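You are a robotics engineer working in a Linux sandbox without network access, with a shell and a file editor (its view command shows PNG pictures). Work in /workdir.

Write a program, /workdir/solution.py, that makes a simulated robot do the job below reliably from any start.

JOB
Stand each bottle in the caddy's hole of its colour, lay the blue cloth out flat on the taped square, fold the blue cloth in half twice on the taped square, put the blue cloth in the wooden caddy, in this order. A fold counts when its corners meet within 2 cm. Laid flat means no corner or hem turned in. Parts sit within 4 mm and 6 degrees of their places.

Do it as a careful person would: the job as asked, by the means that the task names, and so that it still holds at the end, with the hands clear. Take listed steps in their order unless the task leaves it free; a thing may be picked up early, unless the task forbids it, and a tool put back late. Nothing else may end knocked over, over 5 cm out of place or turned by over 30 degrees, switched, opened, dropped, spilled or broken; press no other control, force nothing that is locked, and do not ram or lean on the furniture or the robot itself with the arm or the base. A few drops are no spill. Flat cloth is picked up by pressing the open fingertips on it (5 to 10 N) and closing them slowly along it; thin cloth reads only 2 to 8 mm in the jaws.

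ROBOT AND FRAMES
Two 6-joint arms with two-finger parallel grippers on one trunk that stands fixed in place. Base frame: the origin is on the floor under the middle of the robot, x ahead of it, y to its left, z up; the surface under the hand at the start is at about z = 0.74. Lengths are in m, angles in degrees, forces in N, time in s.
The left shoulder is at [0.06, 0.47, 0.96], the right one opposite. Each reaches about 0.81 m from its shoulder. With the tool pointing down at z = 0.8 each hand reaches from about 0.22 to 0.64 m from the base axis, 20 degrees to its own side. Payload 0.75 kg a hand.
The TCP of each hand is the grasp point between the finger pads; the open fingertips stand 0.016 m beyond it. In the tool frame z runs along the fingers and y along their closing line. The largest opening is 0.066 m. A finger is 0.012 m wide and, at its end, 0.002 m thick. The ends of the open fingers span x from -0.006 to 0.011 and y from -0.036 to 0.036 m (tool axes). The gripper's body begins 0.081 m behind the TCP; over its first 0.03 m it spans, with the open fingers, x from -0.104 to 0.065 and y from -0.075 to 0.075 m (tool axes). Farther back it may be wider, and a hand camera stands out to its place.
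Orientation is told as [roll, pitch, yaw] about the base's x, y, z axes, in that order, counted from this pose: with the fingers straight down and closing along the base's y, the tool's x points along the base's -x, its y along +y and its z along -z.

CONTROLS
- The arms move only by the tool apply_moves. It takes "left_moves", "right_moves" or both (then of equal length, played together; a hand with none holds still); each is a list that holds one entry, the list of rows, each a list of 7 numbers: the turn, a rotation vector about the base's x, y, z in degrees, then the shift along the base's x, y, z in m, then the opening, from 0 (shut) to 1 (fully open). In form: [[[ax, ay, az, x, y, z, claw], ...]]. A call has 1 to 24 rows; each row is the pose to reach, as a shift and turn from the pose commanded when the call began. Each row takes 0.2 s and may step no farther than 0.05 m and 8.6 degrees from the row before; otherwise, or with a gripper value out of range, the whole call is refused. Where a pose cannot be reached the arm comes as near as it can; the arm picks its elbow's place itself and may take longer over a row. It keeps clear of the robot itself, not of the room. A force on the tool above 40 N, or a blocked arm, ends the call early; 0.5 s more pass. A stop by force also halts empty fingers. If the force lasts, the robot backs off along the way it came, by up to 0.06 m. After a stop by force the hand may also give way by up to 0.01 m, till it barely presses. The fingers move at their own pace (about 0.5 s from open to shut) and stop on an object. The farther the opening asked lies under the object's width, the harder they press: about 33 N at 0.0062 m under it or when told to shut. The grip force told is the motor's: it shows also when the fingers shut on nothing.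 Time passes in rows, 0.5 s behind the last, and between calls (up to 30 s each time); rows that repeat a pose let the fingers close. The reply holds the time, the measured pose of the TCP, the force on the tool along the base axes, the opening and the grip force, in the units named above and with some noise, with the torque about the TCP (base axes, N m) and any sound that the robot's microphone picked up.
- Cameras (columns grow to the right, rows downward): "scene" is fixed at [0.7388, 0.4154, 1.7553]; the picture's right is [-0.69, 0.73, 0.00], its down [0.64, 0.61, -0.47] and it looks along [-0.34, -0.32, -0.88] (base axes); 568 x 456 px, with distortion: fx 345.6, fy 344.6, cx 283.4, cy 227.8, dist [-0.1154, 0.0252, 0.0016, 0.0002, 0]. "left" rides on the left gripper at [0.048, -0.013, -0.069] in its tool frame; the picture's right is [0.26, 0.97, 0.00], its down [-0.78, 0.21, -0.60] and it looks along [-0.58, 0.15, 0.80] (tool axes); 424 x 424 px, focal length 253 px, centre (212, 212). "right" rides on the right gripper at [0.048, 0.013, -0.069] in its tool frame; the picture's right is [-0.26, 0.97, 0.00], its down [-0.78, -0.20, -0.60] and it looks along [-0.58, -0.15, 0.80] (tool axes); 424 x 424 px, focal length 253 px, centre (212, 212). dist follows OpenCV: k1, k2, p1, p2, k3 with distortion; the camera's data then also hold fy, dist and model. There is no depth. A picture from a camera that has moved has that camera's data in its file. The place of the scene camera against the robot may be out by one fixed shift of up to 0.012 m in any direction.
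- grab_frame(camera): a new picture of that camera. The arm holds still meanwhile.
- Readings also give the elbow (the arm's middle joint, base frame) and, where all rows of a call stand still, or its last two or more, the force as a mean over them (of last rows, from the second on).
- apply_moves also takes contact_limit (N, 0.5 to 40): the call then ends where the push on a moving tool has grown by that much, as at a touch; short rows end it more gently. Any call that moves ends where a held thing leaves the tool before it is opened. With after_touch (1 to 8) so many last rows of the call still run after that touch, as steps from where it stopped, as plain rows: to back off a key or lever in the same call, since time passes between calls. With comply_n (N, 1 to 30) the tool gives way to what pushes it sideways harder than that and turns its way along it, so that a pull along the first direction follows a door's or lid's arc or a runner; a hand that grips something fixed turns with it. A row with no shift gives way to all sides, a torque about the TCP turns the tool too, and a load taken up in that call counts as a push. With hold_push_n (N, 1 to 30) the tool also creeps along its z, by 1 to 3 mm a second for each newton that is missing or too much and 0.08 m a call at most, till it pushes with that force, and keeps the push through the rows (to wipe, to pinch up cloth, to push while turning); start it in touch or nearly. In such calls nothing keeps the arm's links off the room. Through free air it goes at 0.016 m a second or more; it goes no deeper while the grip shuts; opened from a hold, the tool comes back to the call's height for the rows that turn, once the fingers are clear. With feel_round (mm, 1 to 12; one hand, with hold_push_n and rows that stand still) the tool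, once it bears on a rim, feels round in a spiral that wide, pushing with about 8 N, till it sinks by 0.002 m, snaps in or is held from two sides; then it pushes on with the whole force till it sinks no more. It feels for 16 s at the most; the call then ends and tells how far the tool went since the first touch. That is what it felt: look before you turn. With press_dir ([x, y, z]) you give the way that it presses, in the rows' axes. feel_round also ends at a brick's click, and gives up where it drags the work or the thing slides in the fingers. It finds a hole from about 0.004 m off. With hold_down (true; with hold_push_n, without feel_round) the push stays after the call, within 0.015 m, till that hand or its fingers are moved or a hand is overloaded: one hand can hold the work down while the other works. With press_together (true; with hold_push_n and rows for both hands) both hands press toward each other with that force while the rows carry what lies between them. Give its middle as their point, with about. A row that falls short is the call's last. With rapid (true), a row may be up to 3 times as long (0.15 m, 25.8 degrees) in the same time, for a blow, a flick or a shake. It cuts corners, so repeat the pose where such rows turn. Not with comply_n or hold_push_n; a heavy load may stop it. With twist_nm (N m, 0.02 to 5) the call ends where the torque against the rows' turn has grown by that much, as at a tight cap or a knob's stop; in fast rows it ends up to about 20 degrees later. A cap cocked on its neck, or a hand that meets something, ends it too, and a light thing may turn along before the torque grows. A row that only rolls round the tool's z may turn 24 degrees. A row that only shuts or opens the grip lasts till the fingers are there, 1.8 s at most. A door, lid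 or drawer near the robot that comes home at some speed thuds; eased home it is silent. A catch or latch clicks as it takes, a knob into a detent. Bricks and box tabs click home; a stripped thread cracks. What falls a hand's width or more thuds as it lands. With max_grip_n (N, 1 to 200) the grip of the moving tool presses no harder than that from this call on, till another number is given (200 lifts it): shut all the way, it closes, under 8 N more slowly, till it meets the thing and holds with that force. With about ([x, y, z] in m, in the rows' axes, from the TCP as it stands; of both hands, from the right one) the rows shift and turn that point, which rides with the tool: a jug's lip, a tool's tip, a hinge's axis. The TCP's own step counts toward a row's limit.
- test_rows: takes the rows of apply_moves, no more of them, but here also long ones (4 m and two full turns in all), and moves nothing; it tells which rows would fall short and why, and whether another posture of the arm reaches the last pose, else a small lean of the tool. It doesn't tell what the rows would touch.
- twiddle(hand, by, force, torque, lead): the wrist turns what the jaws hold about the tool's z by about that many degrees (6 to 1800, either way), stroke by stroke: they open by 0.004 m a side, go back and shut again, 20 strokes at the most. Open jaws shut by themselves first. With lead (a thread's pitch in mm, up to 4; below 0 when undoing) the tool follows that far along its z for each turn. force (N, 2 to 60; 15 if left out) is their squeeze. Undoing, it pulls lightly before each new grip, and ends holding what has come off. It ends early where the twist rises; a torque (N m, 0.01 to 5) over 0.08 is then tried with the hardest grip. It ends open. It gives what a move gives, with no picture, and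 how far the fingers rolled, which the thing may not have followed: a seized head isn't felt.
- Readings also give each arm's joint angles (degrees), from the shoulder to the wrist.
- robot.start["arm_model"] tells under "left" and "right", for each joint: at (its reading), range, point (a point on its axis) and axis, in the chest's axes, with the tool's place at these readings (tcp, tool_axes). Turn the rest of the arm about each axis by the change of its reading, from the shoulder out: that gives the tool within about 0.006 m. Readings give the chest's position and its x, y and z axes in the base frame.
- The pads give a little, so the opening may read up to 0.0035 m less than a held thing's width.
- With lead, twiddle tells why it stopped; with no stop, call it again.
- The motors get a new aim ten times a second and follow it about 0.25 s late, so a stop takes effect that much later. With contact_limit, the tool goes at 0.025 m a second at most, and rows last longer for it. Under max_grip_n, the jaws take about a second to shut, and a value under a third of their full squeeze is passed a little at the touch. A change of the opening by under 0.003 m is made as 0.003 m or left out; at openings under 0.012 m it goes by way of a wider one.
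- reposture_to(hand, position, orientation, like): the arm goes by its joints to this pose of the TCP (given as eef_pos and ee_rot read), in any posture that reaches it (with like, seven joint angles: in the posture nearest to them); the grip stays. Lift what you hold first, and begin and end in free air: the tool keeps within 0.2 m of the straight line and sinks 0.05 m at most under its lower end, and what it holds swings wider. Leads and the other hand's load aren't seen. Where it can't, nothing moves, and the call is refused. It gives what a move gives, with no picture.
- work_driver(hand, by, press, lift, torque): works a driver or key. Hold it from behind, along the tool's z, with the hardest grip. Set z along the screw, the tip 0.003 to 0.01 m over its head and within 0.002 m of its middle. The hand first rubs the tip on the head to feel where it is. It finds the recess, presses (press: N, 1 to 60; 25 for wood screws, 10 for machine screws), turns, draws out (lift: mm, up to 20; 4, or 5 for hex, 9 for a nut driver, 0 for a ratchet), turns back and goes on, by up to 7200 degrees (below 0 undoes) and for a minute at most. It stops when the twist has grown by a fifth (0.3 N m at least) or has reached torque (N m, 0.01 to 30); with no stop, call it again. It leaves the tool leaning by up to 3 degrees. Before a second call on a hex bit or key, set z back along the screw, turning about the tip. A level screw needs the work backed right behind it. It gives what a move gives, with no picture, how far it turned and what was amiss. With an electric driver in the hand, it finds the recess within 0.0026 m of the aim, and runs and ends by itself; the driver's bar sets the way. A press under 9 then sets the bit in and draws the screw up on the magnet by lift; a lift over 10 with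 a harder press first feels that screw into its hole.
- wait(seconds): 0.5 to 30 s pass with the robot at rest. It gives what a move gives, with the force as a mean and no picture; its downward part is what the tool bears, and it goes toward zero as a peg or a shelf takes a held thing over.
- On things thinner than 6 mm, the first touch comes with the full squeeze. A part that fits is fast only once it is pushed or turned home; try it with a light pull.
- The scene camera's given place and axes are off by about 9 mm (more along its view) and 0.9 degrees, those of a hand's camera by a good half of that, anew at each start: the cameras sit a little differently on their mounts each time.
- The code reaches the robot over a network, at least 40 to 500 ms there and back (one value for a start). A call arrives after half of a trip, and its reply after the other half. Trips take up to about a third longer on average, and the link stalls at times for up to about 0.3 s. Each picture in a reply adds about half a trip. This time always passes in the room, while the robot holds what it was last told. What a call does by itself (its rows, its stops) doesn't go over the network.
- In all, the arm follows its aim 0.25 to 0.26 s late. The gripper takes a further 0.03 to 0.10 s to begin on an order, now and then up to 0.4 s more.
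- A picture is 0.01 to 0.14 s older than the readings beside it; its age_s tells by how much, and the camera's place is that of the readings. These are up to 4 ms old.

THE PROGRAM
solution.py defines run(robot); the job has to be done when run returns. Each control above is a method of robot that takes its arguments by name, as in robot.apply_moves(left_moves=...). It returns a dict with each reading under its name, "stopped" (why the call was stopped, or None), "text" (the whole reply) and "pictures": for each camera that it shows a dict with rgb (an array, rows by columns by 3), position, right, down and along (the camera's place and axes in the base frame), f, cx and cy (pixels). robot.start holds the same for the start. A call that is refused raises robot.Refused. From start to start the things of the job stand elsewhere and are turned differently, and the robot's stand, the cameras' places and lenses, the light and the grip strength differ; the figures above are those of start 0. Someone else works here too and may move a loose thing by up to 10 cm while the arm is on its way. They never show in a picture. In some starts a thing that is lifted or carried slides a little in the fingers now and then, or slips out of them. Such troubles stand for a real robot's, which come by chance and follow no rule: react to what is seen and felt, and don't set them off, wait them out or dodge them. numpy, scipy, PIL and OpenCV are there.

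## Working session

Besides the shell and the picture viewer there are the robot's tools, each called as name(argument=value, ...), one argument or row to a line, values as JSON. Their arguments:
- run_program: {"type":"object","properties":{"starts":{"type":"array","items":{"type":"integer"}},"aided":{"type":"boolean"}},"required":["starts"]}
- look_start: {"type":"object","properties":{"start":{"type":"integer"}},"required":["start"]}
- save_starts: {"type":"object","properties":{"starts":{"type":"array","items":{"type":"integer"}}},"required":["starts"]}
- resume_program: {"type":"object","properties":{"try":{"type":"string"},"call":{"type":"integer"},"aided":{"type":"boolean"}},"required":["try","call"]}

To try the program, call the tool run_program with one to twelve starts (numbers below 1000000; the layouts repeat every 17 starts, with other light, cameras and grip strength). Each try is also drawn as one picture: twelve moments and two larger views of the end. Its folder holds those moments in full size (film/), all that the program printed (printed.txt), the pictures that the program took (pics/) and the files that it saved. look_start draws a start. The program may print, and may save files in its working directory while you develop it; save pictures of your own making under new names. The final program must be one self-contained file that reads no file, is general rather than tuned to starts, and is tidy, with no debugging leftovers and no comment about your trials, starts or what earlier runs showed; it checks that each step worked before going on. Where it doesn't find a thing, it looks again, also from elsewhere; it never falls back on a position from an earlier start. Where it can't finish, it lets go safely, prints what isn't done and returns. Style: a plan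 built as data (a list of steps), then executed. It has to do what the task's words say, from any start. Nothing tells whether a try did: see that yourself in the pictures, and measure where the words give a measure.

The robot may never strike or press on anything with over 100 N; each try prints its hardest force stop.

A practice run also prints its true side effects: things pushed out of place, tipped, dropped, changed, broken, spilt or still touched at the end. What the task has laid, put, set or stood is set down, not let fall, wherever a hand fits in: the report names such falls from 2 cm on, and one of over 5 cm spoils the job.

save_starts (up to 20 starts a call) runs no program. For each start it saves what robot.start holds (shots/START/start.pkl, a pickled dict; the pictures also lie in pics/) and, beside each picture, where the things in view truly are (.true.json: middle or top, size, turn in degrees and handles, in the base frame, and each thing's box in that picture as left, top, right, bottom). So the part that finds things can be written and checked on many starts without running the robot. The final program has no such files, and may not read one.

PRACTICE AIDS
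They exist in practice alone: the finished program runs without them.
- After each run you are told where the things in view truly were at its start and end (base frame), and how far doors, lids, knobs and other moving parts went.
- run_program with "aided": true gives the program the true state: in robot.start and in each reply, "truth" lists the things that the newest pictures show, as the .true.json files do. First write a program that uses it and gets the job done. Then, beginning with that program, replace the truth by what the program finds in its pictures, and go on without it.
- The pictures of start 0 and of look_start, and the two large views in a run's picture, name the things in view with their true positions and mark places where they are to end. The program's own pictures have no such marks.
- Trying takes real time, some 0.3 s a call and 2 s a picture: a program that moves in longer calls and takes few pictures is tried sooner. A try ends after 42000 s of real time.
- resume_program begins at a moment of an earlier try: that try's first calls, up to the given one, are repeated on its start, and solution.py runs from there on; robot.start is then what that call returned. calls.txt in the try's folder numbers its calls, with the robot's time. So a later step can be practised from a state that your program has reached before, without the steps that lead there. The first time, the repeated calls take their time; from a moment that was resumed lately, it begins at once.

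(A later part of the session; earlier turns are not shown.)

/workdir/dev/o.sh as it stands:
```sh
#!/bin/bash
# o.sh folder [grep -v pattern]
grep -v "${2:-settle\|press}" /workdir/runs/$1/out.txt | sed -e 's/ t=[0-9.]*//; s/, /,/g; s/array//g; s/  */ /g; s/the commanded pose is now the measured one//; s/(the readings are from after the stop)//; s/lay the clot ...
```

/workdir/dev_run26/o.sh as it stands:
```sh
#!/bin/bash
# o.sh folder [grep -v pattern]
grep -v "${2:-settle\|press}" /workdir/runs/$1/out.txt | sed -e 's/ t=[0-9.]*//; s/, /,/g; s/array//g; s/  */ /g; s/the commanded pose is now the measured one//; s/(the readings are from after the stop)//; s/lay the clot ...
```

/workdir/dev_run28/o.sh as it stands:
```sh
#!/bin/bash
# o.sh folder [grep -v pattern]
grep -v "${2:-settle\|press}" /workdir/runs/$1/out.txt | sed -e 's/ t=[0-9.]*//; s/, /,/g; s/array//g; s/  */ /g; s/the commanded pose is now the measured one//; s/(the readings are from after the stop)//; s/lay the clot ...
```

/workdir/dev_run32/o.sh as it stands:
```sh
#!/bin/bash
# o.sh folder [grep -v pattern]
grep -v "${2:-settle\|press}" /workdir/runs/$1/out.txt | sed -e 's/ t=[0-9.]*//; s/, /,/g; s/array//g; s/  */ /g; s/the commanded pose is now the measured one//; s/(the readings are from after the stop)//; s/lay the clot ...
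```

run_program(
  starts=[52,53,54,55,56,57,58,59,60,61,62,63],
  aided=true,
)

```text
start 52: the program ran to its end; ended at 1216 s after 695 calls; force stops 0; side effects: none; picture: runs/033_start52/film.png
truly, at the start (base frame, m): white squeeze bottle middle [0.284, -0.398, 0.794], turned 175.0 degrees; violet squeeze bottle middle [0.278, -0.226, 0.794], turned -119.0 degrees; teal squeeze bottle middle [0.374, -0.543, 0.794], turned -143.0 degrees; black squeeze bottle middle [0.291, -0.319, 0.794], turned 98.0 degrees; blue cloth middle [0.594, 0.364, 0.754], its own corners [[0.625, 0.37, 0.741], [0.676, 0.319, 0.746], [0.557, 0.425, 0.743], [0.476, 0.422, 0.747]], 30% lying open; taped square top [0.432, 0.0, 0.74], turned -90.0 degrees; wooden caddy top [0.475, -0.35, 0.745], turned -90.0 degrees; wooden caddy middle [0.447, -0.35, 0.756], turned -90.0 degrees; yellow t-shirt middle [0.367, 0.338, 0.762], its own corners (two of the hem, then the upper outer ends) [[0.344, 0.389, 0.743], [0.373, 0.334, 0.742], [0.305, 0.306, 0.741], [0.482, 0.382, 0.741]], the middle of its top edge [0.402, 0.293, 0.742], 22% lying open
truly, at the end (base frame, m): white squeeze bottle middle [0.366, -0.267, 0.799], turned -149.0 degrees; violet squeeze bottle middle [0.364, -0.322, 0.799], turned -121.0 degrees; teal squeeze bottle middle [0.366, -0.379, 0.799], turned -83.0 degrees; black squeeze bottle middle [0.364, -0.433, 0.799], turned 131.0 degrees; blue cloth middle [0.448, 0.03, 0.753], its own corners [[0.568, 0.123, 0.751], [0.415, -0.016, 0.751], [0.471, -0.025, 0.749], [0.373, 0.043, 0.752]], 34% lying open; taped square top [0.432, 0.0, 0.74], turned -90.0 degrees; wooden caddy top [0.475, -0.35, 0.745], turned -90.0 degrees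; canvas post middle [0.342, 0.506, 0.766], turned 180.0 degrees; yellow t-shirt middle [0.367, 0.338, 0.762], its own corners (two of the hem, then the upper outer ends) [[0.344, 0.389, 0.743], [0.373, 0.334, 0.742], [0.305, 0.306, 0.741], [0.482, 0.382, 0.742]], the middle of its top edge [0.402, 0.293, 0.742], 22% lying open; canvas post middle [0.392, 0.506, 0.766], turned 180.0 degrees; steel ball middle [0.342, 0.554, 0.76], turned 180.0 degrees; canvas post middle [0.442, 0.506, 0.766], turned 180.0 degrees; wooden caddy middle [0.447, -0.35, 0.756], turned -90.0 degrees; steel ball middle [0.392, 0.554, 0.76], turned -180.0 degrees; steel ball middle [0.442, 0.554, 0.76], turned -180.0 degrees; canvas post middle [0.492, 0.506, 0.766], turned 180.0 degrees
stand each bottle in its hole: the white bottle may have been moved
fold the cloth in half again: the fingers have not caught the cloth
fold the cloth in half again: the fingers have not caught the cloth
lay the cloth flat on the square: the fingers have not caught the cloth
lay the cloth flat on the square: the fingers have not caught the cloth
fold the cloth in half again: the fingers have not caught the cloth
fold the cloth in half again: the fingers have not caught the cloth
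fold the cloth in half again: the fingers have not caught the cloth
lay the cloth flat on the square: the fingers have not caught the cloth
lay the cloth flat on the square: the fingers have not caught the cloth

start 53: the program ran to its end; ended at 1238 s after 667 calls; force stops 0; side effects: none; picture: runs/033_start53/film.png
truly, at the start (base frame, m): white squeeze bottle middle [0.273, -0.344, 0.794], turned -15.0 degrees; violet squeeze bottle middle [0.272, -0.252, 0.794], turned -152.0 degrees; teal squeeze bottle middle [0.261, -0.41, 0.794], turned 95.0 degrees; black squeeze bottle middle [0.329, -0.507, 0.794], turned 132.0 degrees; blue cloth middle [0.6, 0.335, 0.754], its own corners [[0.644, 0.372, 0.741], [0.694, 0.321, 0.748], [0.484, 0.257, 0.741], [0.486, 0.41, 0.743]], 42% lying open; taped square top [0.432, 0.0, 0.74], turned -90.0 degrees; wooden caddy top [0.475, -0.35, 0.745], turned -90.0 degrees; wooden caddy middle [0.447, -0.35, 0.756], turned -90.0 degrees; yellow t-shirt middle [0.367, 0.338, 0.762], its own corners (two of the hem, then the upper outer ends) [[0.344, 0.389, 0.743], [0.373, 0.334, 0.742], [0.305, 0.306, 0.741], [0.482, 0.382, 0.741]], the middle of its top edge [0.402, 0.293, 0.742], 22% lying open
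truly, at the end (base frame, m): white squeeze bottle middle [0.365, -0.267, 0.799], turned 48.0 degrees; violet squeeze bottle middle [0.365, -0.322, 0.799], turned -151.0 degrees; teal squeeze bottle middle [0.364, -0.379, 0.799], turned 125.0 degrees; black squeeze bottle middle [0.364, -0.434, 0.799], turned -174.0 degrees; blue cloth middle [0.506, 0.01, 0.751], its own corners [[0.527, -0.16, 0.765], [0.458, 0.042, 0.745], [0.491, 0.036, 0.773], [0.421, -0.018, 0.741]], 36% lying open; taped square top [0.432, 0.0, 0.74], turned -90.0 degrees; wooden caddy top [0.476, -0.35, 0.745], turned -90.0 degrees; canvas post middle [0.342, 0.506, 0.766], turned 180.0 degrees; yellow t-shirt middle [0.367, 0.338, 0.762], its own corners (two of the hem, then the upper outer ends) [[0.344, 0.389, 0.743], [0.373, 0.334, 0.742], [0.305, 0.306, 0.741], [0.482, 0.382, 0.741]], the middle of its top edge [0.402, 0.293, 0.742], 22% lying open; canvas post middle [0.392, 0.506, 0.766], turned 180.0 degrees; steel ball middle [0.342, 0.554, 0.76], turned 180.0 degrees; canvas post middle [0.442, 0.506, 0.766], turned 180.0 degrees; wooden caddy middle [0.447, -0.35, 0.756], turned -90.0 degrees; steel ball middle [0.392, 0.554, 0.76], turned -180.0 degrees; steel ball middle [0.442, 0.554, 0.76], turned -180.0 degrees; canvas post middle [0.492, 0.506, 0.766], turned 180.0 degrees
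stand each bottle in its hole: the white bottle may have been moved
stand each bottle in its hole: the black bottle may have been moved
lay the cloth flat on the square: the fingers have not caught the cloth
lay the cloth flat on the square: the fingers have not caught the cloth
lay the cloth flat on the square: the fingers have not caught the cloth

start 54: the program ran to its end; ended at 1240 s after 709 calls; force stops 0; side effects: none; picture: runs/033_start54/film.png
truly, at the start (base frame, m): white squeeze bottle middle [0.279, -0.382, 0.794], turned 180.0 degrees; violet squeeze bottle middle [0.289, -0.243, 0.794], turned 179.0 degrees; teal squeeze bottle middle [0.269, -0.492, 0.794], turned 163.0 degrees; black squeeze bottle middle [0.28, -0.326, 0.794], turned 83.0 degrees; blue cloth middle [0.623, 0.333, 0.756], its own corners [[0.648, 0.353, 0.741], [0.702, 0.299, 0.742], [0.635, 0.267, 0.743], [0.523, 0.42, 0.741]], 35% lying open; taped square top [0.432, 0.0, 0.74], turned -90.0 degrees; wooden caddy top [0.475, -0.35, 0.745], turned -90.0 degrees; wooden caddy middle [0.447, -0.35, 0.756], turned -90.0 degrees; yellow t-shirt middle [0.367, 0.338, 0.762], its own corners (two of the hem, then the upper outer ends) [[0.344, 0.389, 0.743], [0.373, 0.334, 0.742], [0.305, 0.306, 0.741], [0.482, 0.382, 0.741]], the middle of its top edge [0.402, 0.293, 0.742], 22% lying open
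truly, at the end (base frame, m): white squeeze bottle middle [0.364, -0.266, 0.799], turned -139.0 degrees; violet squeeze bottle middle [0.364, -0.323, 0.799], turned -130.0 degrees; teal squeeze bottle middle [0.364, -0.378, 0.799], turned -145.0 degrees; black squeeze bottle middle [0.364, -0.433, 0.799], turned 97.0 degrees; blue cloth middle [0.449, 0.049, 0.742], its own corners [[0.56, -0.105, 0.741], [0.577, 0.153, 0.742], [0.343, 0.202, 0.746], [0.321, -0.056, 0.752]], 99% lying open; taped square top [0.432, 0.0, 0.74], turned -90.0 degrees; wooden caddy top [0.475, -0.35, 0.745], turned -90.0 degrees; canvas post middle [0.342, 0.506, 0.766], turned 180.0 degrees; yellow t-shirt middle [0.367, 0.338, 0.762], its own corners (two of the hem, then the upper outer ends) [[0.344, 0.389, 0.743], [0.373, 0.334, 0.742], [0.305, 0.306, 0.741], [0.482, 0.382, 0.741]], the middle of its top edge [0.402, 0.293, 0.742], 22% lying open; canvas post middle [0.392, 0.506, 0.766], turned 180.0 degrees; canvas post middle [0.442, 0.506, 0.766], turned 180.0 degrees; steel ball middle [0.342, 0.554, 0.76], turned 180.0 degrees; wooden caddy middle [0.447, -0.35, 0.756], turned -90.0 degrees; steel ball middle [0.392, 0.554, 0.76], turned 180.0 degrees; canvas post middle [0.492, 0.506, 0.766], turned 180.0 degrees; steel ball middle [0.442, 0.554, 0.76], turned 180.0 degrees
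stand each bottle in its hole: the white bottle may have been moved
lay the cloth flat on the square: the fingers have not caught the cloth
lay the cloth flat on the square: the fingers have not caught the cloth
lay the cloth flat on the square: the cloth is not in the fingers
lay the cloth flat on the square: the fingers have not caught the cloth
lay the cloth flat on the square: the cloth is not in the fingers

start 55: the program ran to its end; ended at 1181 s after 678 calls; force stops 0; side effects: none; picture: runs/033_start55/film.png
truly, at the start (base frame, m): white squeeze bottle middle [0.262, -0.423, 0.794], turned -178.0 degrees; violet squeeze bottle middle [0.267, -0.244, 0.794], turned -176.0 degrees; teal squeeze bottle middle [0.321, -0.581, 0.794], turned -15.0 degrees; black squeeze bottle middle [0.277, -0.345, 0.794], turned -172.0 degrees; blue cloth middle [0.567, 0.361, 0.757], its own corners [[0.593, 0.371, 0.741], [0.634, 0.263, 0.763], [0.587, 0.404, 0.767], [0.513, 0.47, 0.742]], 31% lying open; taped square top [0.432, 0.0, 0.74], turned -90.0 degrees; wooden caddy top [0.475, -0.35, 0.745], turned -90.0 degrees; wooden caddy middle [0.447, -0.35, 0.756], turned -90.0 degrees; yellow t-shirt middle [0.367, 0.338, 0.762], its own corners (two of the hem, then the upper outer ends) [[0.344, 0.389, 0.743], [0.373, 0.334, 0.742], [0.305, 0.306, 0.741], [0.482, 0.382, 0.741]], the middle of its top edge [0.402, 0.293, 0.742], 22% lying open
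truly, at the end (base frame, m): white squeeze bottle middle [0.364, -0.267, 0.799], turned -133.0 degrees; violet squeeze bottle middle [0.365, -0.322, 0.799], turned -167.0 degrees; teal squeeze bottle middle [0.365, -0.379, 0.799], turned 55.0 degrees; black squeeze bottle middle [0.364, -0.433, 0.799], turned -154.0 degrees; blue cloth middle [0.462, -0.008, 0.744], its own corners [[0.313, 0.11, 0.741], [0.389, -0.154, 0.741], [0.567, -0.143, 0.741], [0.556, 0.119, 0.75]], 85% lying open; taped square top [0.432, 0.0, 0.74], turned -90.0 degrees; wooden caddy top [0.475, -0.35, 0.745], turned -90.0 degrees; canvas post middle [0.342, 0.506, 0.766], turned 180.0 degrees; yellow t-shirt middle [0.367, 0.338, 0.762], its own corners (two of the hem, then the upper outer ends) [[0.344, 0.389, 0.743], [0.373, 0.334, 0.742], [0.305, 0.306, 0.741], [0.482, 0.382, 0.741]], the middle of its top edge [0.402, 0.293, 0.742], 22% lying open; canvas post middle [0.392, 0.506, 0.766], turned 180.0 degrees; steel ball middle [0.342, 0.554, 0.76], turned 180.0 degrees; canvas post middle [0.442, 0.506, 0.766], turned 180.0 degrees; wooden caddy middle [0.447, -0.35, 0.756], turned -90.0 degrees; steel ball middle [0.392, 0.554, 0.76], turned 180.0 degrees; steel ball middle [0.442, 0.554, 0.76], turned 180.0 degrees; canvas post middle [0.492, 0.506, 0.766], turned 180.0 degrees
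stand each bottle in its hole: the white bottle may have been moved
stand each bottle in its hole: the bottle has slid down in the fingers
fold the cloth in half again: the fingers have not caught the cloth

start 56: the program ran to its end; ended at 1235 s after 690 calls; force stops 0; side effects: none; picture: runs/033_start56/film.png
truly, at the start (base frame, m): white squeeze bottle middle [0.276, -0.516, 0.794], turned -152.0 degrees; violet squeeze bottle middle [0.338, -0.51, 0.794], turned -76.0 degrees; teal squeeze bottle middle [0.28, -0.378, 0.794], turned -115.0 degrees; black squeeze bottle middle [0.271, -0.316, 0.794], turned 177.0 degrees; blue cloth middle [0.596, 0.331, 0.756], its own corners [[0.639, 0.333, 0.741], [0.644, 0.198, 0.741], [0.507, 0.393, 0.776], [0.528, 0.427, 0.741]], 39% lying open; taped square top [0.432, 0.0, 0.74], turned -90.0 degrees; wooden caddy top [0.475, -0.35, 0.745], turned -90.0 degrees; wooden caddy middle [0.447, -0.35, 0.756], turned -90.0 degrees; yellow t-shirt middle [0.367, 0.338, 0.762], its own corners (two of the hem, then the upper outer ends) [[0.344, 0.389, 0.743], [0.373, 0.334, 0.742], [0.305, 0.306, 0.741], [0.482, 0.382, 0.741]], the middle of its top edge [0.402, 0.293, 0.742], 22% lying open
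truly, at the end (base frame, m): white squeeze bottle middle [0.364, -0.265, 0.799], turned -86.0 degrees; violet squeeze bottle middle [0.365, -0.321, 0.799], turned -21.0 degrees; teal squeeze bottle middle [0.364, -0.377, 0.799], turned -91.0 degrees; black squeeze bottle middle [0.365, -0.434, 0.799], turned -174.0 degrees; blue cloth middle [0.364, -0.02, 0.743], its own corners [[0.259, -0.121, 0.743], [0.358, 0.124, 0.741], [0.359, 0.123, 0.748], [0.266, -0.106, 0.743]], 50% lying open; taped square top [0.432, 0.0, 0.74], turned -90.0 degrees; wooden caddy top [0.475, -0.35, 0.745], turned -90.0 degrees; canvas post middle [0.342, 0.506, 0.766], turned 180.0 degrees; yellow t-shirt middle [0.367, 0.338, 0.762], its own corners (two of the hem, then the upper outer ends) [[0.344, 0.389, 0.743], [0.373, 0.334, 0.742], [0.305, 0.306, 0.741], [0.482, 0.382, 0.741]], the middle of its top edge [0.402, 0.293, 0.742], 22% lying open; canvas post middle [0.392, 0.506, 0.766], turned 180.0 degrees; steel ball middle [0.342, 0.554, 0.76], turned 180.0 degrees; canvas post middle [0.442, 0.506, 0.766], turned 180.0 degrees; wooden caddy middle [0.447, -0.35, 0.756], turned -90.0 degrees; steel ball middle [0.392, 0.554, 0.76], turned 180.0 degrees; steel ball middle [0.442, 0.554, 0.76], turned 180.0 degrees; canvas post middle [0.492, 0.506, 0.766], turned 180.0 degrees
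stand each bottle in its hole: the white bottle may have been moved
fold the cloth in half again: the fingers have not caught the cloth

start 57: the program ran to its end; ended at 1180 s after 795 calls; force stops 0; side effects: kit towel on the floor; picture: runs/033_start57/film.png
truly, at the start (base frame, m): white squeeze bottle middle [0.298, -0.535, 0.794], turned 150.0 degrees; violet squeeze bottle middle [0.272, -0.218, 0.794], turned -29.0 degrees; teal squeeze bottle middle [0.29, -0.399, 0.794], turned -151.0 degrees; black squeeze bottle middle [0.271, -0.299, 0.794], turned -49.0 degrees; blue cloth middle [0.616, 0.323, 0.758], its own corners [[0.647, 0.342, 0.741], [0.705, 0.318, 0.743], [0.512, 0.32, 0.764], [0.514, 0.376, 0.741]], 28% lying open; taped square top [0.432, 0.0, 0.74], turned -90.0 degrees; wooden caddy top [0.475, -0.35, 0.745], turned -90.0 degrees; wooden caddy middle [0.447, -0.35, 0.756], turned -90.0 degrees; folded yellow t-shirt middle [0.755, -0.113, 0.771], turned -89.0 degrees; yellow t-shirt middle [0.367, 0.338, 0.762], its own corners (two of the hem, then the upper outer ends) [[0.344, 0.389, 0.743], [0.373, 0.334, 0.742], [0.305, 0.306, 0.741], [0.482, 0.382, 0.741]], the middle of its top edge [0.402, 0.293, 0.742], 22% lying open; folded yellow t-shirt middle [0.753, -0.11, 0.75], turned -91.0 degrees
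truly, at the end (base frame, m): white squeeze bottle middle [0.365, -0.267, 0.799], turned -142.0 degrees; violet squeeze bottle middle [0.366, -0.322, 0.799], turned 17.0 degrees; teal squeeze bottle middle [0.364, -0.378, 0.799], turned -121.0 degrees; black squeeze bottle middle [0.364, -0.433, 0.799], turned -40.0 degrees; blue cloth middle [0.212, -0.075, 0.047], its own corners [[0.293, -0.016, 0.001], [0.236, -0.075, 0.072], [0.169, -0.023, 0.076], [0.237, 0.006, 0.021]], 29% lying open; taped square top [0.432, 0.0, 0.74], turned -90.0 degrees; wooden caddy top [0.475, -0.35, 0.745], turned -90.0 degrees; canvas post middle [0.342, 0.506, 0.766], turned 180.0 degrees; yellow t-shirt middle [0.367, 0.338, 0.762], its own corners (two of the hem, then the upper outer ends) [[0.344, 0.389, 0.743], [0.373, 0.334, 0.742], [0.305, 0.306, 0.741], [0.482, 0.382, 0.741]], the middle of its top edge [0.402, 0.293, 0.742], 22% lying open; canvas post middle [0.392, 0.506, 0.766], turned 180.0 degrees; steel ball middle [0.342, 0.554, 0.76], turned 180.0 degrees; canvas post middle [0.442, 0.506, 0.766], turned 180.0 degrees; wooden caddy middle [0.447, -0.35, 0.756], turned -90.0 degrees; steel ball middle [0.392, 0.554, 0.76], turned 180.0 degrees; steel ball middle [0.442, 0.554, 0.76], turned 180.0 degrees; canvas post middle [0.492, 0.506, 0.766], turned 180.0 degrees
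fold the cloth in half again: the fingers have not caught the cloth
fold the cloth in half again: the fingers have not caught the cloth
fold the cloth in half again: the fingers have not caught the cloth
lay the cloth flat on the square: the fingers have not caught the cloth
lay the cloth flat on the square: the blue cloth is not to be seen
lay the cloth flat on the square: the blue cloth is not to be seen
lay the cloth flat on the square: the blue cloth is not to be seen
lay the cloth flat on the square: the blue cloth is not to be seen
lay the cloth flat on the square: the blue cloth is not to be seen
lay the cloth flat on the square: the blue cloth is not to be seen
lay the cloth flat on the square: the blue cloth is not to be seen
lay the cloth flat on the square: the blue cloth is not to be seen
lay the cloth flat on the square: the blue cloth is not to be seen
lay the cloth flat on the square: the blue cloth is not to be seen
lay the cloth flat on the square: the blue cloth is not to be seen
lay the cloth flat on the square: the blue cloth is not to be seen
lay the cloth flat on the square: the blue cloth is not to be seen
lay the cloth flat on the square: the blue cloth is not to be seen
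lay the cloth flat on the square: the blue cloth is not to be seen
lay the cloth flat on the square: the blue cloth is not to be seen

start 58: the program ran to its end; ended at 1242 s after 822 calls; force stops 0; side effects: kit towel on the floor; picture: runs/033_start58/film.png
truly, at the start (base frame, m): white squeeze bottle middle [0.281, -0.391, 0.794], turned -109.0 degrees; violet squeeze bottle middle [0.271, -0.212, 0.794], turned -37.0 degrees; teal squeeze bottle middle [0.373, -0.566, 0.794], turned 80.0 degrees; black squeeze bottle middle [0.283, -0.311, 0.794], turned 166.0 degrees; blue cloth middle [0.623, 0.342, 0.758], its own corners [[0.656, 0.337, 0.741], [0.698, 0.291, 0.743], [0.625, 0.294, 0.758], [0.539, 0.437, 0.741]], 28% lying open; taped square top [0.432, 0.0, 0.74], turned -90.0 degrees; wooden caddy top [0.475, -0.35, 0.745], turned -90.0 degrees; wooden caddy middle [0.447, -0.35, 0.756], turned -90.0 degrees; yellow t-shirt middle [0.367, 0.338, 0.762], its own corners (two of the hem, then the upper outer ends) [[0.344, 0.389, 0.743], [0.373, 0.334, 0.742], [0.305, 0.306, 0.741], [0.482, 0.382, 0.741]], the middle of its top edge [0.402, 0.293, 0.742], 22% lying open
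truly, at the end (base frame, m): white squeeze bottle middle [0.365, -0.267, 0.799], turned -75.0 degrees; violet squeeze bottle middle [0.365, -0.323, 0.799], turned -42.0 degrees; teal squeeze bottle middle [0.365, -0.379, 0.799], turned 144.0 degrees; black squeeze bottle middle [0.364, -0.435, 0.799], turned 168.0 degrees; blue cloth middle [0.208, 0.016, 0.053], its own corners [[0.29, 0.038, 0.008], [0.201, 0.079, 0.047], [0.212, 0.106, 0.056], [0.159, 0.095, 0.047]], 24% lying open; taped square top [0.432, 0.0, 0.74], turned -90.0 degrees; wooden caddy top [0.475, -0.35, 0.745], turned -90.0 degrees; canvas post middle [0.342, 0.506, 0.766], turned 180.0 degrees; yellow t-shirt middle [0.367, 0.338, 0.762], its own corners (two of the hem, then the upper outer ends) [[0.344, 0.389, 0.743], [0.373, 0.334, 0.742], [0.305, 0.306, 0.741], [0.482, 0.382, 0.741]], the middle of its top edge [0.402, 0.293, 0.742], 22% lying open; canvas post middle [0.392, 0.506, 0.766], turned 180.0 degrees; steel ball middle [0.342, 0.554, 0.76], turned 180.0 degrees; wooden caddy middle [0.447, -0.35, 0.756], turned -90.0 degrees; canvas post middle [0.442, 0.506, 0.766], turned 180.0 degrees; steel ball middle [0.392, 0.554, 0.76], turned -180.0 degrees; steel ball middle [0.442, 0.554, 0.76], turned -180.0 degrees; canvas post middle [0.492, 0.506, 0.766], turned 180.0 degrees
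ay have been moved
fold the cloth in half again: the fingers have not caught the cloth
fold the cloth in half again: the fingers have not caught the cloth
lay the cloth flat on the square: the blue cloth is not to be seen
lay the cloth flat on the square: the blue cloth is not to be seen
lay the cloth flat on the square: the blue cloth is not to be seen
lay the cloth flat on the square: the blue cloth is not to be seen
lay the cloth flat on the square: the blue cloth is not to be seen
lay the cloth flat on the square: the blue cloth is not to be seen
lay the cloth flat on the square: the blue cloth is not to be seen
lay the cloth flat on the square: the blue cloth is not to be seen
lay the cloth flat on the square: the blue cloth is not to be seen
lay the cloth flat on the square: the blue cloth is not to be seen
lay the cloth flat on the square: the blue cloth is not to be seen
lay the cloth flat on the square: the blue cloth is not to be seen
lay the cloth flat on the square: the blue cloth is not to be seen
lay the cloth flat on the square: the blue cloth is not to be seen
lay the cloth flat on the square: the blue cloth is not to be seen
lay the cloth flat on the square: the blue cloth is not to be seen
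lay the cloth flat on the square: the blue cloth is not to be seen
lay the cloth flat on the square: the blue cloth is not to be seen
lay the cloth flat on the square: the blue cloth is not to be seen
lay the cloth flat on the square: the blue cloth is not to be seen
lay the cloth flat on the square: the blue cloth is not to be seen
lay the cloth flat on the square: the blue cloth is not to be seen
lay the cloth flat on the square: the blue cloth is not to be seen
lay the cloth flat on the square: the blue cloth is not to be seen
lay the cloth flat on the square: the blue cloth is not to be seen
lay the cloth flat on the square: the blue cloth is not to be seen
lay the cloth flat on the square: the blue cloth is not to be seen
lay the cloth flat on the square: the blue cloth is not to be seen
lay the cloth flat on the square: the blue cloth is not to be seen
lay the cloth flat on the square: the blue cloth is not to be seen
lay the cloth flat on the square: the blue cloth is not to be seen
lay the cloth flat on the square: the blue cloth is not to be seen
lay the cloth flat on the square: the blue cloth is not to be seen
lay the cloth flat on the square: the blue cloth is not to be seen
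lay the cloth flat on the square: the blue cloth is not to be seen

start 59: the program ran to its end; ended at 1193 s after 646 calls; force stops 0; side effects: none; picture: runs/033_start59/film.png
truly, at the start (base frame, m): white squeeze bottle middle [0.284, -0.285, 0.794], turned -177.0 degrees; violet squeeze bottle middle [0.286, -0.228, 0.794], turned -152.0 degrees; teal squeeze bottle middle [0.267, -0.426, 0.794], turned 76.0 degrees; black squeeze bottle middle [0.28, -0.522, 0.794], turned -153.0 degrees; blue cloth middle [0.6, 0.345, 0.753], its own corners [[0.631, 0.347, 0.741], [0.679, 0.306, 0.741], [0.56, 0.266, 0.741], [0.505, 0.451, 0.741]], 37% lying open; taped square top [0.432, 0.0, 0.74], turned -90.0 degrees; wooden caddy top [0.475, -0.35, 0.745], turned -90.0 degrees; wooden caddy middle [0.447, -0.35, 0.756], turned -90.0 degrees; yellow t-shirt middle [0.367, 0.338, 0.762], its own corners (two of the hem, then the upper outer ends) [[0.344, 0.389, 0.743], [0.373, 0.334, 0.742], [0.305, 0.306, 0.741], [0.482, 0.382, 0.741]], the middle of its top edge [0.402, 0.293, 0.742], 22% lying open
truly, at the end (base frame, m): white squeeze bottle middle [0.365, -0.267, 0.799], turned -163.0 degrees; violet squeeze bottle middle [0.365, -0.323, 0.799], turned -154.0 degrees; teal squeeze bottle middle [0.365, -0.378, 0.799], turned 111.0 degrees; black squeeze bottle middle [0.364, -0.434, 0.799], turned -92.0 degrees; blue cloth middle [0.512, 0.023, 0.746], its own corners [[0.383, -0.063, 0.741], [0.48, 0.181, 0.751], [0.45, 0.099, 0.741], [0.558, -0.138, 0.753]], 61% lying open; taped square top [0.432, 0.0, 0.74], turned -90.0 degrees; wooden caddy top [0.475, -0.35, 0.745], turned -90.0 degrees; canvas post middle [0.342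, 0.506, 0.766], turned 180.0 degrees; yellow t-shirt middle [0.367, 0.338, 0.762], its own corners (two of the hem, then the upper outer ends) [[0.344, 0.389, 0.743], [0.373, 0.334, 0.742], [0.305, 0.306, 0.741], [0.482, 0.382, 0.742]], the middle of its top edge [0.402, 0.293, 0.742], 22% lying open; canvas post middle [0.392, 0.506, 0.766], turned 180.0 degrees; steel ball middle [0.342, 0.554, 0.76], turned 180.0 degrees; canvas post middle [0.442, 0.506, 0.766], turned 180.0 degrees; wooden caddy middle [0.447, -0.35, 0.756], turned -90.0 degrees; steel ball middle [0.392, 0.554, 0.76], turned 180.0 degrees; steel ball middle [0.442, 0.554, 0.76], turned 180.0 degrees; canvas post middle [0.492, 0.506, 0.766], turned 180.0 degrees
fold the cloth in half again: the fingers have not caught the cloth
fold the cloth in half again: the fingers have not caught the cloth
fold the cloth in half again: the fingers have not caught the cloth
fold the cloth in half again: the fingers have not caught the cloth

start 60: the program ran to its end; ended at 1206 s after 709 calls; force stops 0; side effects: none; picture: runs/033_start60/film.png
truly, at the start (base frame, m): white squeeze bottle middle [0.273, -0.414, 0.794], turned 14.0 degrees; violet squeeze bottle middle [0.273, -0.294, 0.794], turned -92.0 degrees; teal squeeze bottle middle [0.306, -0.534, 0.794], turned 5.0 degrees; black squeeze bottle middle [0.29, -0.352, 0.794], turned -5.0 degrees; blue cloth middle [0.567, 0.361, 0.757], its own corners [[0.593, 0.371, 0.741], [0.634, 0.263, 0.763], [0.587, 0.404, 0.767], [0.513, 0.47, 0.742]], 31% lying open; taped square top [0.432, 0.0, 0.74], turned -90.0 degrees; wooden caddy top [0.475, -0.35, 0.745], turned -90.0 degrees; wooden caddy middle [0.447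, -0.35, 0.756], turned -90.0 degrees; yellow t-shirt middle [0.367, 0.338, 0.762], its own corners (two of the hem, then the upper outer ends) [[0.344, 0.389, 0.743], [0.373, 0.334, 0.742], [0.305, 0.306, 0.741], [0.482, 0.382, 0.741]], the middle of its top edge [0.402, 0.293, 0.742], 22% lying open
truly, at the end (base frame, m): white squeeze bottle middle [0.365, -0.266, 0.799], turned 51.0 degrees; violet squeeze bottle middle [0.364, -0.322, 0.799], turned 28.0 degrees; teal squeeze bottle middle [0.366, -0.378, 0.799], turned 76.0 degrees; black squeeze bottle middle [0.365, -0.434, 0.799], turned 13.0 degrees; blue cloth middle [0.507, 0.005, 0.744], its own corners [[0.564, 0.177, 0.762], [0.415, -0.017, 0.754], [0.572, -0.183, 0.746], [0.447, 0.032, 0.742]], 49% lying open; taped square top [0.432, 0.0, 0.74], turned -90.0 degrees; wooden caddy top [0.475, -0.35, 0.745], turned -90.0 degrees; canvas post middle [0.342, 0.506, 0.766], turned 180.0 degrees; yellow t-shirt middle [0.367, 0.338, 0.762], its own corners (two of the hem, then the upper outer ends) [[0.344, 0.389, 0.743], [0.373, 0.334, 0.742], [0.305, 0.306, 0.741], [0.482, 0.382, 0.741]], the middle of its top edge [0.402, 0.293, 0.742], 22% lying open; canvas post middle [0.392, 0.506, 0.766], turned 180.0 degrees; steel ball middle [0.342, 0.554, 0.76], turned 180.0 degrees; canvas post middle [0.442, 0.506, 0.766], turned 180.0 degrees; wooden caddy middle [0.447, -0.35, 0.756], turned -90.0 degrees; steel ball middle [0.392, 0.554, 0.76], turned 180.0 degrees; steel ball middle [0.442, 0.554, 0.76], turned 180.0 degrees; canvas post middle [0.492, 0.506, 0.766], turned 180.0 degrees
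stand each bottle in its hole: the white bottle may have been moved
fold the cloth in half again: the fingers have not caught the cloth
fold the cloth in half again: the fingers have not caught the cloth
fold the cloth in half again: the fingers have not caught the cloth
fold the cloth in half again: stopped in row 3 (left hand): the arm was blocked (arm near the other arm); the commanded pose is now the measured one
fold the cloth in half again: the fingers have not caught the cloth
fold the cloth in half again: the fingers have not caught the cloth
fold the cloth in half again: the fingers have not caught the cloth

start 61: the program ran to its end; ended at 1145 s after 679 calls; force stops 0; side effects: none; picture: runs/033_start61/film.png
truly, at the start (base frame, m): white squeeze bottle middle [0.264, -0.428, 0.794], turned 82.0 degrees; violet squeeze bottle middle [0.285, -0.254, 0.794], turned 159.0 degrees; teal squeeze bottle middle [0.34, -0.55, 0.794], turned 38.0 degrees; black squeeze bottle middle [0.295, -0.314, 0.794], turned 176.0 degrees; blue cloth middle [0.613, 0.335, 0.762], its own corners [[0.635, 0.346, 0.741], [0.66, 0.231, 0.741], [0.653, 0.345, 0.798], [0.528, 0.386, 0.741]], 30% lying open; taped square top [0.432, 0.0, 0.74], turned -90.0 degrees; wooden caddy top [0.475, -0.35, 0.745], turned -90.0 degrees; wooden caddy middle [0.447, -0.35, 0.756], turned -90.0 degrees; yellow t-shirt middle [0.367, 0.338, 0.762], its own corners (two of the hem, then the upper outer ends) [[0.344, 0.389, 0.743], [0.373, 0.334, 0.742], [0.305, 0.306, 0.741], [0.482, 0.382, 0.741]], the middle of its top edge [0.402, 0.293, 0.742], 22% lying open
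truly, at the end (base frame, m): white squeeze bottle middle [0.364, -0.267, 0.799], turned 114.0 degrees; violet squeeze bottle middle [0.364, -0.322, 0.799], turned -28.0 degrees; teal squeeze bottle middle [0.366, -0.379, 0.799], turned 101.0 degrees; black squeeze bottle middle [0.365, -0.433, 0.799], turned -142.0 degrees; blue cloth middle [0.442, 0.001, 0.742], its own corners [[0.312, -0.133, 0.744], [0.33, 0.134, 0.752], [0.568, 0.135, 0.741], [0.562, -0.13, 0.741]], 100% lying open; taped square top [0.432, 0.0, 0.74], turned -90.0 degrees; wooden caddy top [0.475, -0.35, 0.745], turned -90.0 degrees; canvas post middle [0.342, 0.506, 0.766], turned 180.0 degrees; yellow t-shirt middle [0.367, 0.338, 0.762], its own corners (two of the hem, then the upper outer ends) [[0.344, 0.389, 0.743], [0.373, 0.334, 0.742], [0.305, 0.306, 0.741], [0.482, 0.382, 0.741]], the middle of its top edge [0.402, 0.293, 0.742], 22% lying open; canvas post middle [0.392, 0.506, 0.766], turned 180.0 degrees; steel ball middle [0.342, 0.554, 0.76], turned 180.0 degrees; canvas post middle [0.442, 0.506, 0.766], turned 180.0 degrees; wooden caddy middle [0.447, -0.35, 0.756], turned -90.0 degrees; steel ball middle [0.392, 0.554, 0.76], turned 180.0 degrees; steel ball middle [0.442, 0.554, 0.76], turned 180.0 degrees; canvas post middle [0.492, 0.506, 0.766], turned 180.0 degrees
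stand each bottle in its hole: the white bottle may have been moved
lay the cloth flat on the square: the trailing cloth shows no tip to take
lay the cloth flat on the square: the cloth is not in the fingers

start 62: the program ran to its end; ended at 1206 s after 730 calls; force stops 0; side effects: none; picture: runs/033_start62/film.png
truly, at the start (base frame, m): white squeeze bottle middle [0.369, -0.534, 0.794], turned -125.0 degrees; violet squeeze bottle middle [0.317, -0.239, 0.794], turned 8.0 degrees; teal squeeze bottle middle [0.319, -0.426, 0.794], turned -178.0 degrees; black squeeze bottle middle [0.318, -0.329, 0.794], turned -60.0 degrees; blue cloth middle [0.66, 0.342, 0.756], its own corners [[0.687, 0.364, 0.741], [0.733, 0.297, 0.755], [0.724, 0.338, 0.794], [0.547, 0.42, 0.741]], 32% lying open; taped square top [0.482, 0.0, 0.74], turned -90.0 degrees; wooden caddy top [0.525, -0.35, 0.745], turned -90.0 degrees; wooden caddy middle [0.497, -0.35, 0.756], turned -90.0 degrees; yellow t-shirt middle [0.417, 0.338, 0.762], its own corners (two of the hem, then the upper outer ends) [[0.394, 0.389, 0.743], [0.423, 0.334, 0.742], [0.355, 0.305, 0.741], [0.532, 0.382, 0.741]], the middle of its top edge [0.452, 0.293, 0.742], 22% lying open
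truly, at the end (base frame, m): white squeeze bottle middle [0.415, -0.267, 0.799], turned -63.0 degrees; violet squeeze bottle middle [0.414, -0.323, 0.799], turned 15.0 degrees; teal squeeze bottle middle [0.415, -0.379, 0.799], turned -132.0 degrees; black squeeze bottle middle [0.415, -0.434, 0.799], turned -43.0 degrees; blue cloth middle [0.402, -0.046, 0.744], its own corners [[0.421, 0.092, 0.741], [0.285, -0.127, 0.741], [0.284, -0.114, 0.746], [0.423, 0.082, 0.743]], 48% lying open; taped square top [0.482, 0.0, 0.74], turned -90.0 degrees; wooden caddy top [0.525, -0.35, 0.745], turned -90.0 degrees; canvas post middle [0.392, 0.506, 0.766], turned 180.0 degrees; yellow t-shirt middle [0.417, 0.338, 0.762], its own corners (two of the hem, then the upper outer ends) [[0.394, 0.389, 0.743], [0.423, 0.334, 0.742], [0.355, 0.305, 0.741], [0.532, 0.382, 0.741]], the middle of its top edge [0.452, 0.293, 0.742], 22% lying open; canvas post middle [0.442, 0.506, 0.766], turned 180.0 degrees; steel ball middle [0.392, 0.554, 0.76], turned 180.0 degrees; canvas post middle [0.492, 0.506, 0.766], turned 180.0 degrees; wooden caddy middle [0.497, -0.35, 0.756], turned -90.0 degrees; steel ball middle [0.442, 0.554, 0.76], turned 180.0 degrees; steel ball middle [0.492, 0.554, 0.76], turned 180.0 degrees; canvas post middle [0.542, 0.506, 0.766], turned 180.0 degrees
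stand each bottle in its hole: the bottle has slid down in the fingers
lay the cloth flat on the square: the fingers have not caught the cloth
fold the cloth in half again: the fingers have not caught the cloth
fold the cloth in half again: the fingers have not caught the cloth
fold the cloth in half again: the fingers have not caught the cloth

start 63: the program ran to its end; ended at 1177 s after 687 calls; force stops 0; side effects: none; picture: runs/033_start63/film.png
truly, at the start (base frame, m): white squeeze bottle middle [0.323, -0.564, 0.794], turned -179.0 degrees; violet squeeze bottle middle [0.273, -0.246, 0.794], turned -94.0 degrees; teal squeeze bottle middle [0.275, -0.399, 0.794], turned -169.0 degrees; black squeeze bottle middle [0.286, -0.313, 0.794], turned 179.0 degrees; blue cloth middle [0.592, 0.301, 0.752], its own corners [[0.635, 0.321, 0.741], [0.625, 0.212, 0.741], [0.561, 0.204, 0.746], [0.503, 0.41, 0.741]], 47% lying open; taped square top [0.432, 0.0, 0.74], turned -90.0 degrees; wooden caddy top [0.475, -0.35, 0.745], turned -90.0 degrees; wooden caddy middle [0.447, -0.35, 0.756], turned -90.0 degrees; yellow t-shirt middle [0.367, 0.338, 0.762], its own corners (two of the hem, then the upper outer ends) [[0.344, 0.389, 0.743], [0.373, 0.334, 0.742], [0.305, 0.306, 0.741], [0.482, 0.382, 0.741]], the middle of its top edge [0.402, 0.293, 0.742], 22% lying open
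truly, at the end (base frame, m): white squeeze bottle middle [0.364, -0.267, 0.799], turned -107.0 degrees; violet squeeze bottle middle [0.364, -0.322, 0.799], turned -64.0 degrees; teal squeeze bottle middle [0.364, -0.379, 0.799], turned -140.0 degrees; black squeeze bottle middle [0.364, -0.433, 0.799], turned -178.0 degrees; blue cloth middle [0.519, 0.051, 0.751], its own corners [[0.406, 0.161, 0.749], [0.522, 0.087, 0.749], [0.513, -0.11, 0.746], [0.516, 0.093, 0.749]], 33% lying open; taped square top [0.432, 0.0, 0.74], turned -90.0 degrees; wooden caddy top [0.475, -0.35, 0.745], turned -90.0 degrees; canvas post middle [0.342, 0.506, 0.766], turned 180.0 degrees; yellow t-shirt middle [0.367, 0.338, 0.762], its own corners (two of the hem, then the upper outer ends) [[0.344, 0.389, 0.743], [0.373, 0.334, 0.742], [0.305, 0.306, 0.741], [0.482, 0.382, 0.741]], the middle of its top edge [0.402, 0.293, 0.742], 22% lying open; canvas post middle [0.392, 0.506, 0.766], turned 180.0 degrees; wooden caddy middle [0.447, -0.35, 0.756], turned -90.0 degrees; steel ball middle [0.342, 0.554, 0.76], turned 180.0 degrees; canvas post middle [0.442, 0.506, 0.766], turned 180.0 degrees; steel ball middle [0.392, 0.554, 0.76], turned -180.0 degrees; steel ball middle [0.442, 0.554, 0.76], turned -180.0 degrees; canvas post middle [0.492, 0.506, 0.766], turned 180.0 degrees
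fold the cloth in half again: the fingers have not caught the cloth
lay the cloth flat on the square: the cloth is not in the fingers
lay the cloth flat on the square: the fingers have not caught the cloth
lay the cloth flat on the square: the fingers have not caught the cloth
lay the cloth flat on the square: the fingers have not caught the cloth
```

```bash
cd /workdir/dev && for s in 57 58; do echo == $s; ./o.sh 033_start$s | grep -v "settle\|press\|rated\|in hole\|  hem" | awk '/not to be seen/{exit} {print}' | tail -28 | cut -c1-210; done
```

```text
== 57
[532] excess [2,1] [127.5 0. ] fill 0.963 gaps [ 8. 11. 12. 6.]
[532] FOLD 1 Q
[534] edge shift left [-0.002]
[535] edge shift right [-0.002]
[540] shut left lean 16 op 2.7 grip 16.6 off [ 0.3 -1.1 2.4] slid [ 1.9 -0.5] F 12.4 10.6
[540] shut right lean 16 op 2.3 grip 17.4 off [1. 1.3 2. ] slid [0.9 1.7] F 11.9 10.2
[542] hold left op 2.7 grip 16.5 corners at [272,99,110,271]
[543] hold right op 2.3 grip 17.6 corners at [107,260,275,108]
[546] set [[-162,-131,1],[-63,127,1],[-61,129,8],[-154,-131,3]] [276,279,8,8,274,276] tilt [[-21.0,-14.0],[-16.0,24.0]]
[550] SURVEY open 0.51 [[-164,-129,1],[-63,125,1],[-61,127,9],[-156,-130,3]] area 0.48 [[129,275],-22,[12,6,4,4]]
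[550] excess [2,1] [ 1.1 -0.1] fill 0.954 gaps [12. 6. 4. 4.]
[550] DONE fold the cloth in half
[550] excess [2,2] [ 1.1 137.2] fill 0.954 gaps [12. 6. 4. 4.]
[550] excess [2,1] [ 1.1 -0.1] fill 0.954 gaps [12. 6. 4. 4.]
[550] FOLD 2 [-0.118 -0.001] [ 0.001 -0.049] -22 lean -2 ridge (0.028,0.046) shift 1.0 force 16.0
[552] edge shift left [-0.]
[553] edge shift right [-0.004]
[558] reshut [0.0039,0.0086]
[559] reshut [0.0039,0.007]
[560] shut left lean 28 op 3.5 grip 16.6 off [ 0.5 -1.6 2.7] slid [1.7 0. ] F 19.5 6.8
[560] shut right lean -2 op 6.6 grip 19.4 off [-0.2 -0.3 1.4] slid [-2. 1.2] F 22.3 8.4
[562] hold left op 3.5 grip 15.7 corners at [119,121,121,96]
[563] hold right op 4.3 grip 15.4 corners at [139,149,149,122]
[564] ['left hand out of reach,approached as far as the arm can: row 16 (row 16: the arm would meet the other arm; short by 0.006 m and 3.0 degrees)','right hand out of reach,approached as far as the arm can: r
[565] ['right hand out of reach,approached as far as the arm can: row 1 (row 1: the arm would meet the other arm; short by 0.037 m and 8.0 degrees)','the right wrist leant on something,up to 22 N']
[565] set [[-234,57,41],[-228,38,20],[-235,60,38],[-235,42,52]] [29,4,19,29,33,23] tilt [[-19.0,-31.0],[-21.0,-1.0]]
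[566] ['the right wrist leant on something,up to 22 N']
[570] SURVEY open 0.29 [[-139,-16,-739],[-196,-75,-668],[-263,-23,-664],[-195,6,-719]] area 0.0 False
== 58
[293] excess [2,2] [ 11.1 108.2] fill 0.962 gaps [7. 7. 5. 5.]
[293] excess [2,1] [ 0.3 -8.6] fill 0.962 gaps [7. 7. 5. 5.]
[293] FOLD 2 [-0.11 0.014] [ 0.017 -0.041] -24 lean -2 ridge (0.028,0.046) shift 2.0 force 19.0
[295] edge shift left [-0.002]
[296] edge shift right [-0.]
[302] reshut [0.0061,0.011]
[303] reshut [0.0061,0.011]
[304] reshut [0.0026,0.011]
[304] shut left lean 28 op 2.6 grip 16.8 off [ 1.3 -1.8 2.6] slid [ 2.1 -0.4] F 22.9 4.4
[304] shut right lean -2 op 11.0 grip 14.7 off [1.7 0.7 0.4] slid [-2.1 2. ] F 23.1 6.5
[305] MISHAP fold the cloth in half again the fingers have not caught the cloth
[309] SURVEY open 0.5 [[-33,128,12],[-37,134,1],[-158,-85,1],[-150,-72,3]] area 0.46 [[142,249],-29,[11,7,12,9]]
[309] excess [2,2] [ 14.8 110.2] fill 0.919 gaps [11. 7. 12. 9.]
[309] excess [2,1] [ 4. -6.6] fill 0.919 gaps [11. 7. 12. 9.]
[309] FOLD 2 [-0.104 0.027] [ 0.021 -0.041] -29 lean -8 ridge (0.028,0.046) shift 2.0 force 13.0
[311] edge shift left [-0.002]
[312] edge shift right [-0.008]
[318] reshut [0.0041,0.0113]
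[319] reshut [0.0041,0.0113]
[320] reshut [0.0041,0.0113]
[320] shut left lean 22 op 4.1 grip 16.6 off [ 1.4 -1.3 2.6] slid [ 1.3 -1. ] F 17.0 3.1
[320] shut right lean -8 op 11.3 grip 14.4 off [-0.6 -0.5 1.4] slid [-0.5 0.9] F 17.6 7.9
[322] hold left op 3.8 grip 15.7 corners at [106,116,98,88]
[323] hold right op 11.0 grip 14.2 corners at [148,156,142,134]
[324] ['left hand out of reach,approached as far as the arm can: row 16 (row 16: the arm would meet the other arm; short by 0.013 m and 6.0 degrees)','the right wrist leant on something,up to 4 N']
[325] ['left hand out of reach,approached as far as the arm can: row 5 (row 5: the arm would meet the other arm; short by 0.008 m and 1.0 degrees)','right hand out of reach,approached as far as the arm can: row
[326] set [[-221,81,-22],[-246,72,-37],[-223,83,4],[-235,75,8]] [31,26,34,48,46,15] tilt [[-22.0,-22.0],[-24.0,8.0]]
[331] SURVEY open 0.24 [[-142,38,-732],[-231,79,-693],[-220,106,-684],[-272,95,-693]] area 0.0 False
```

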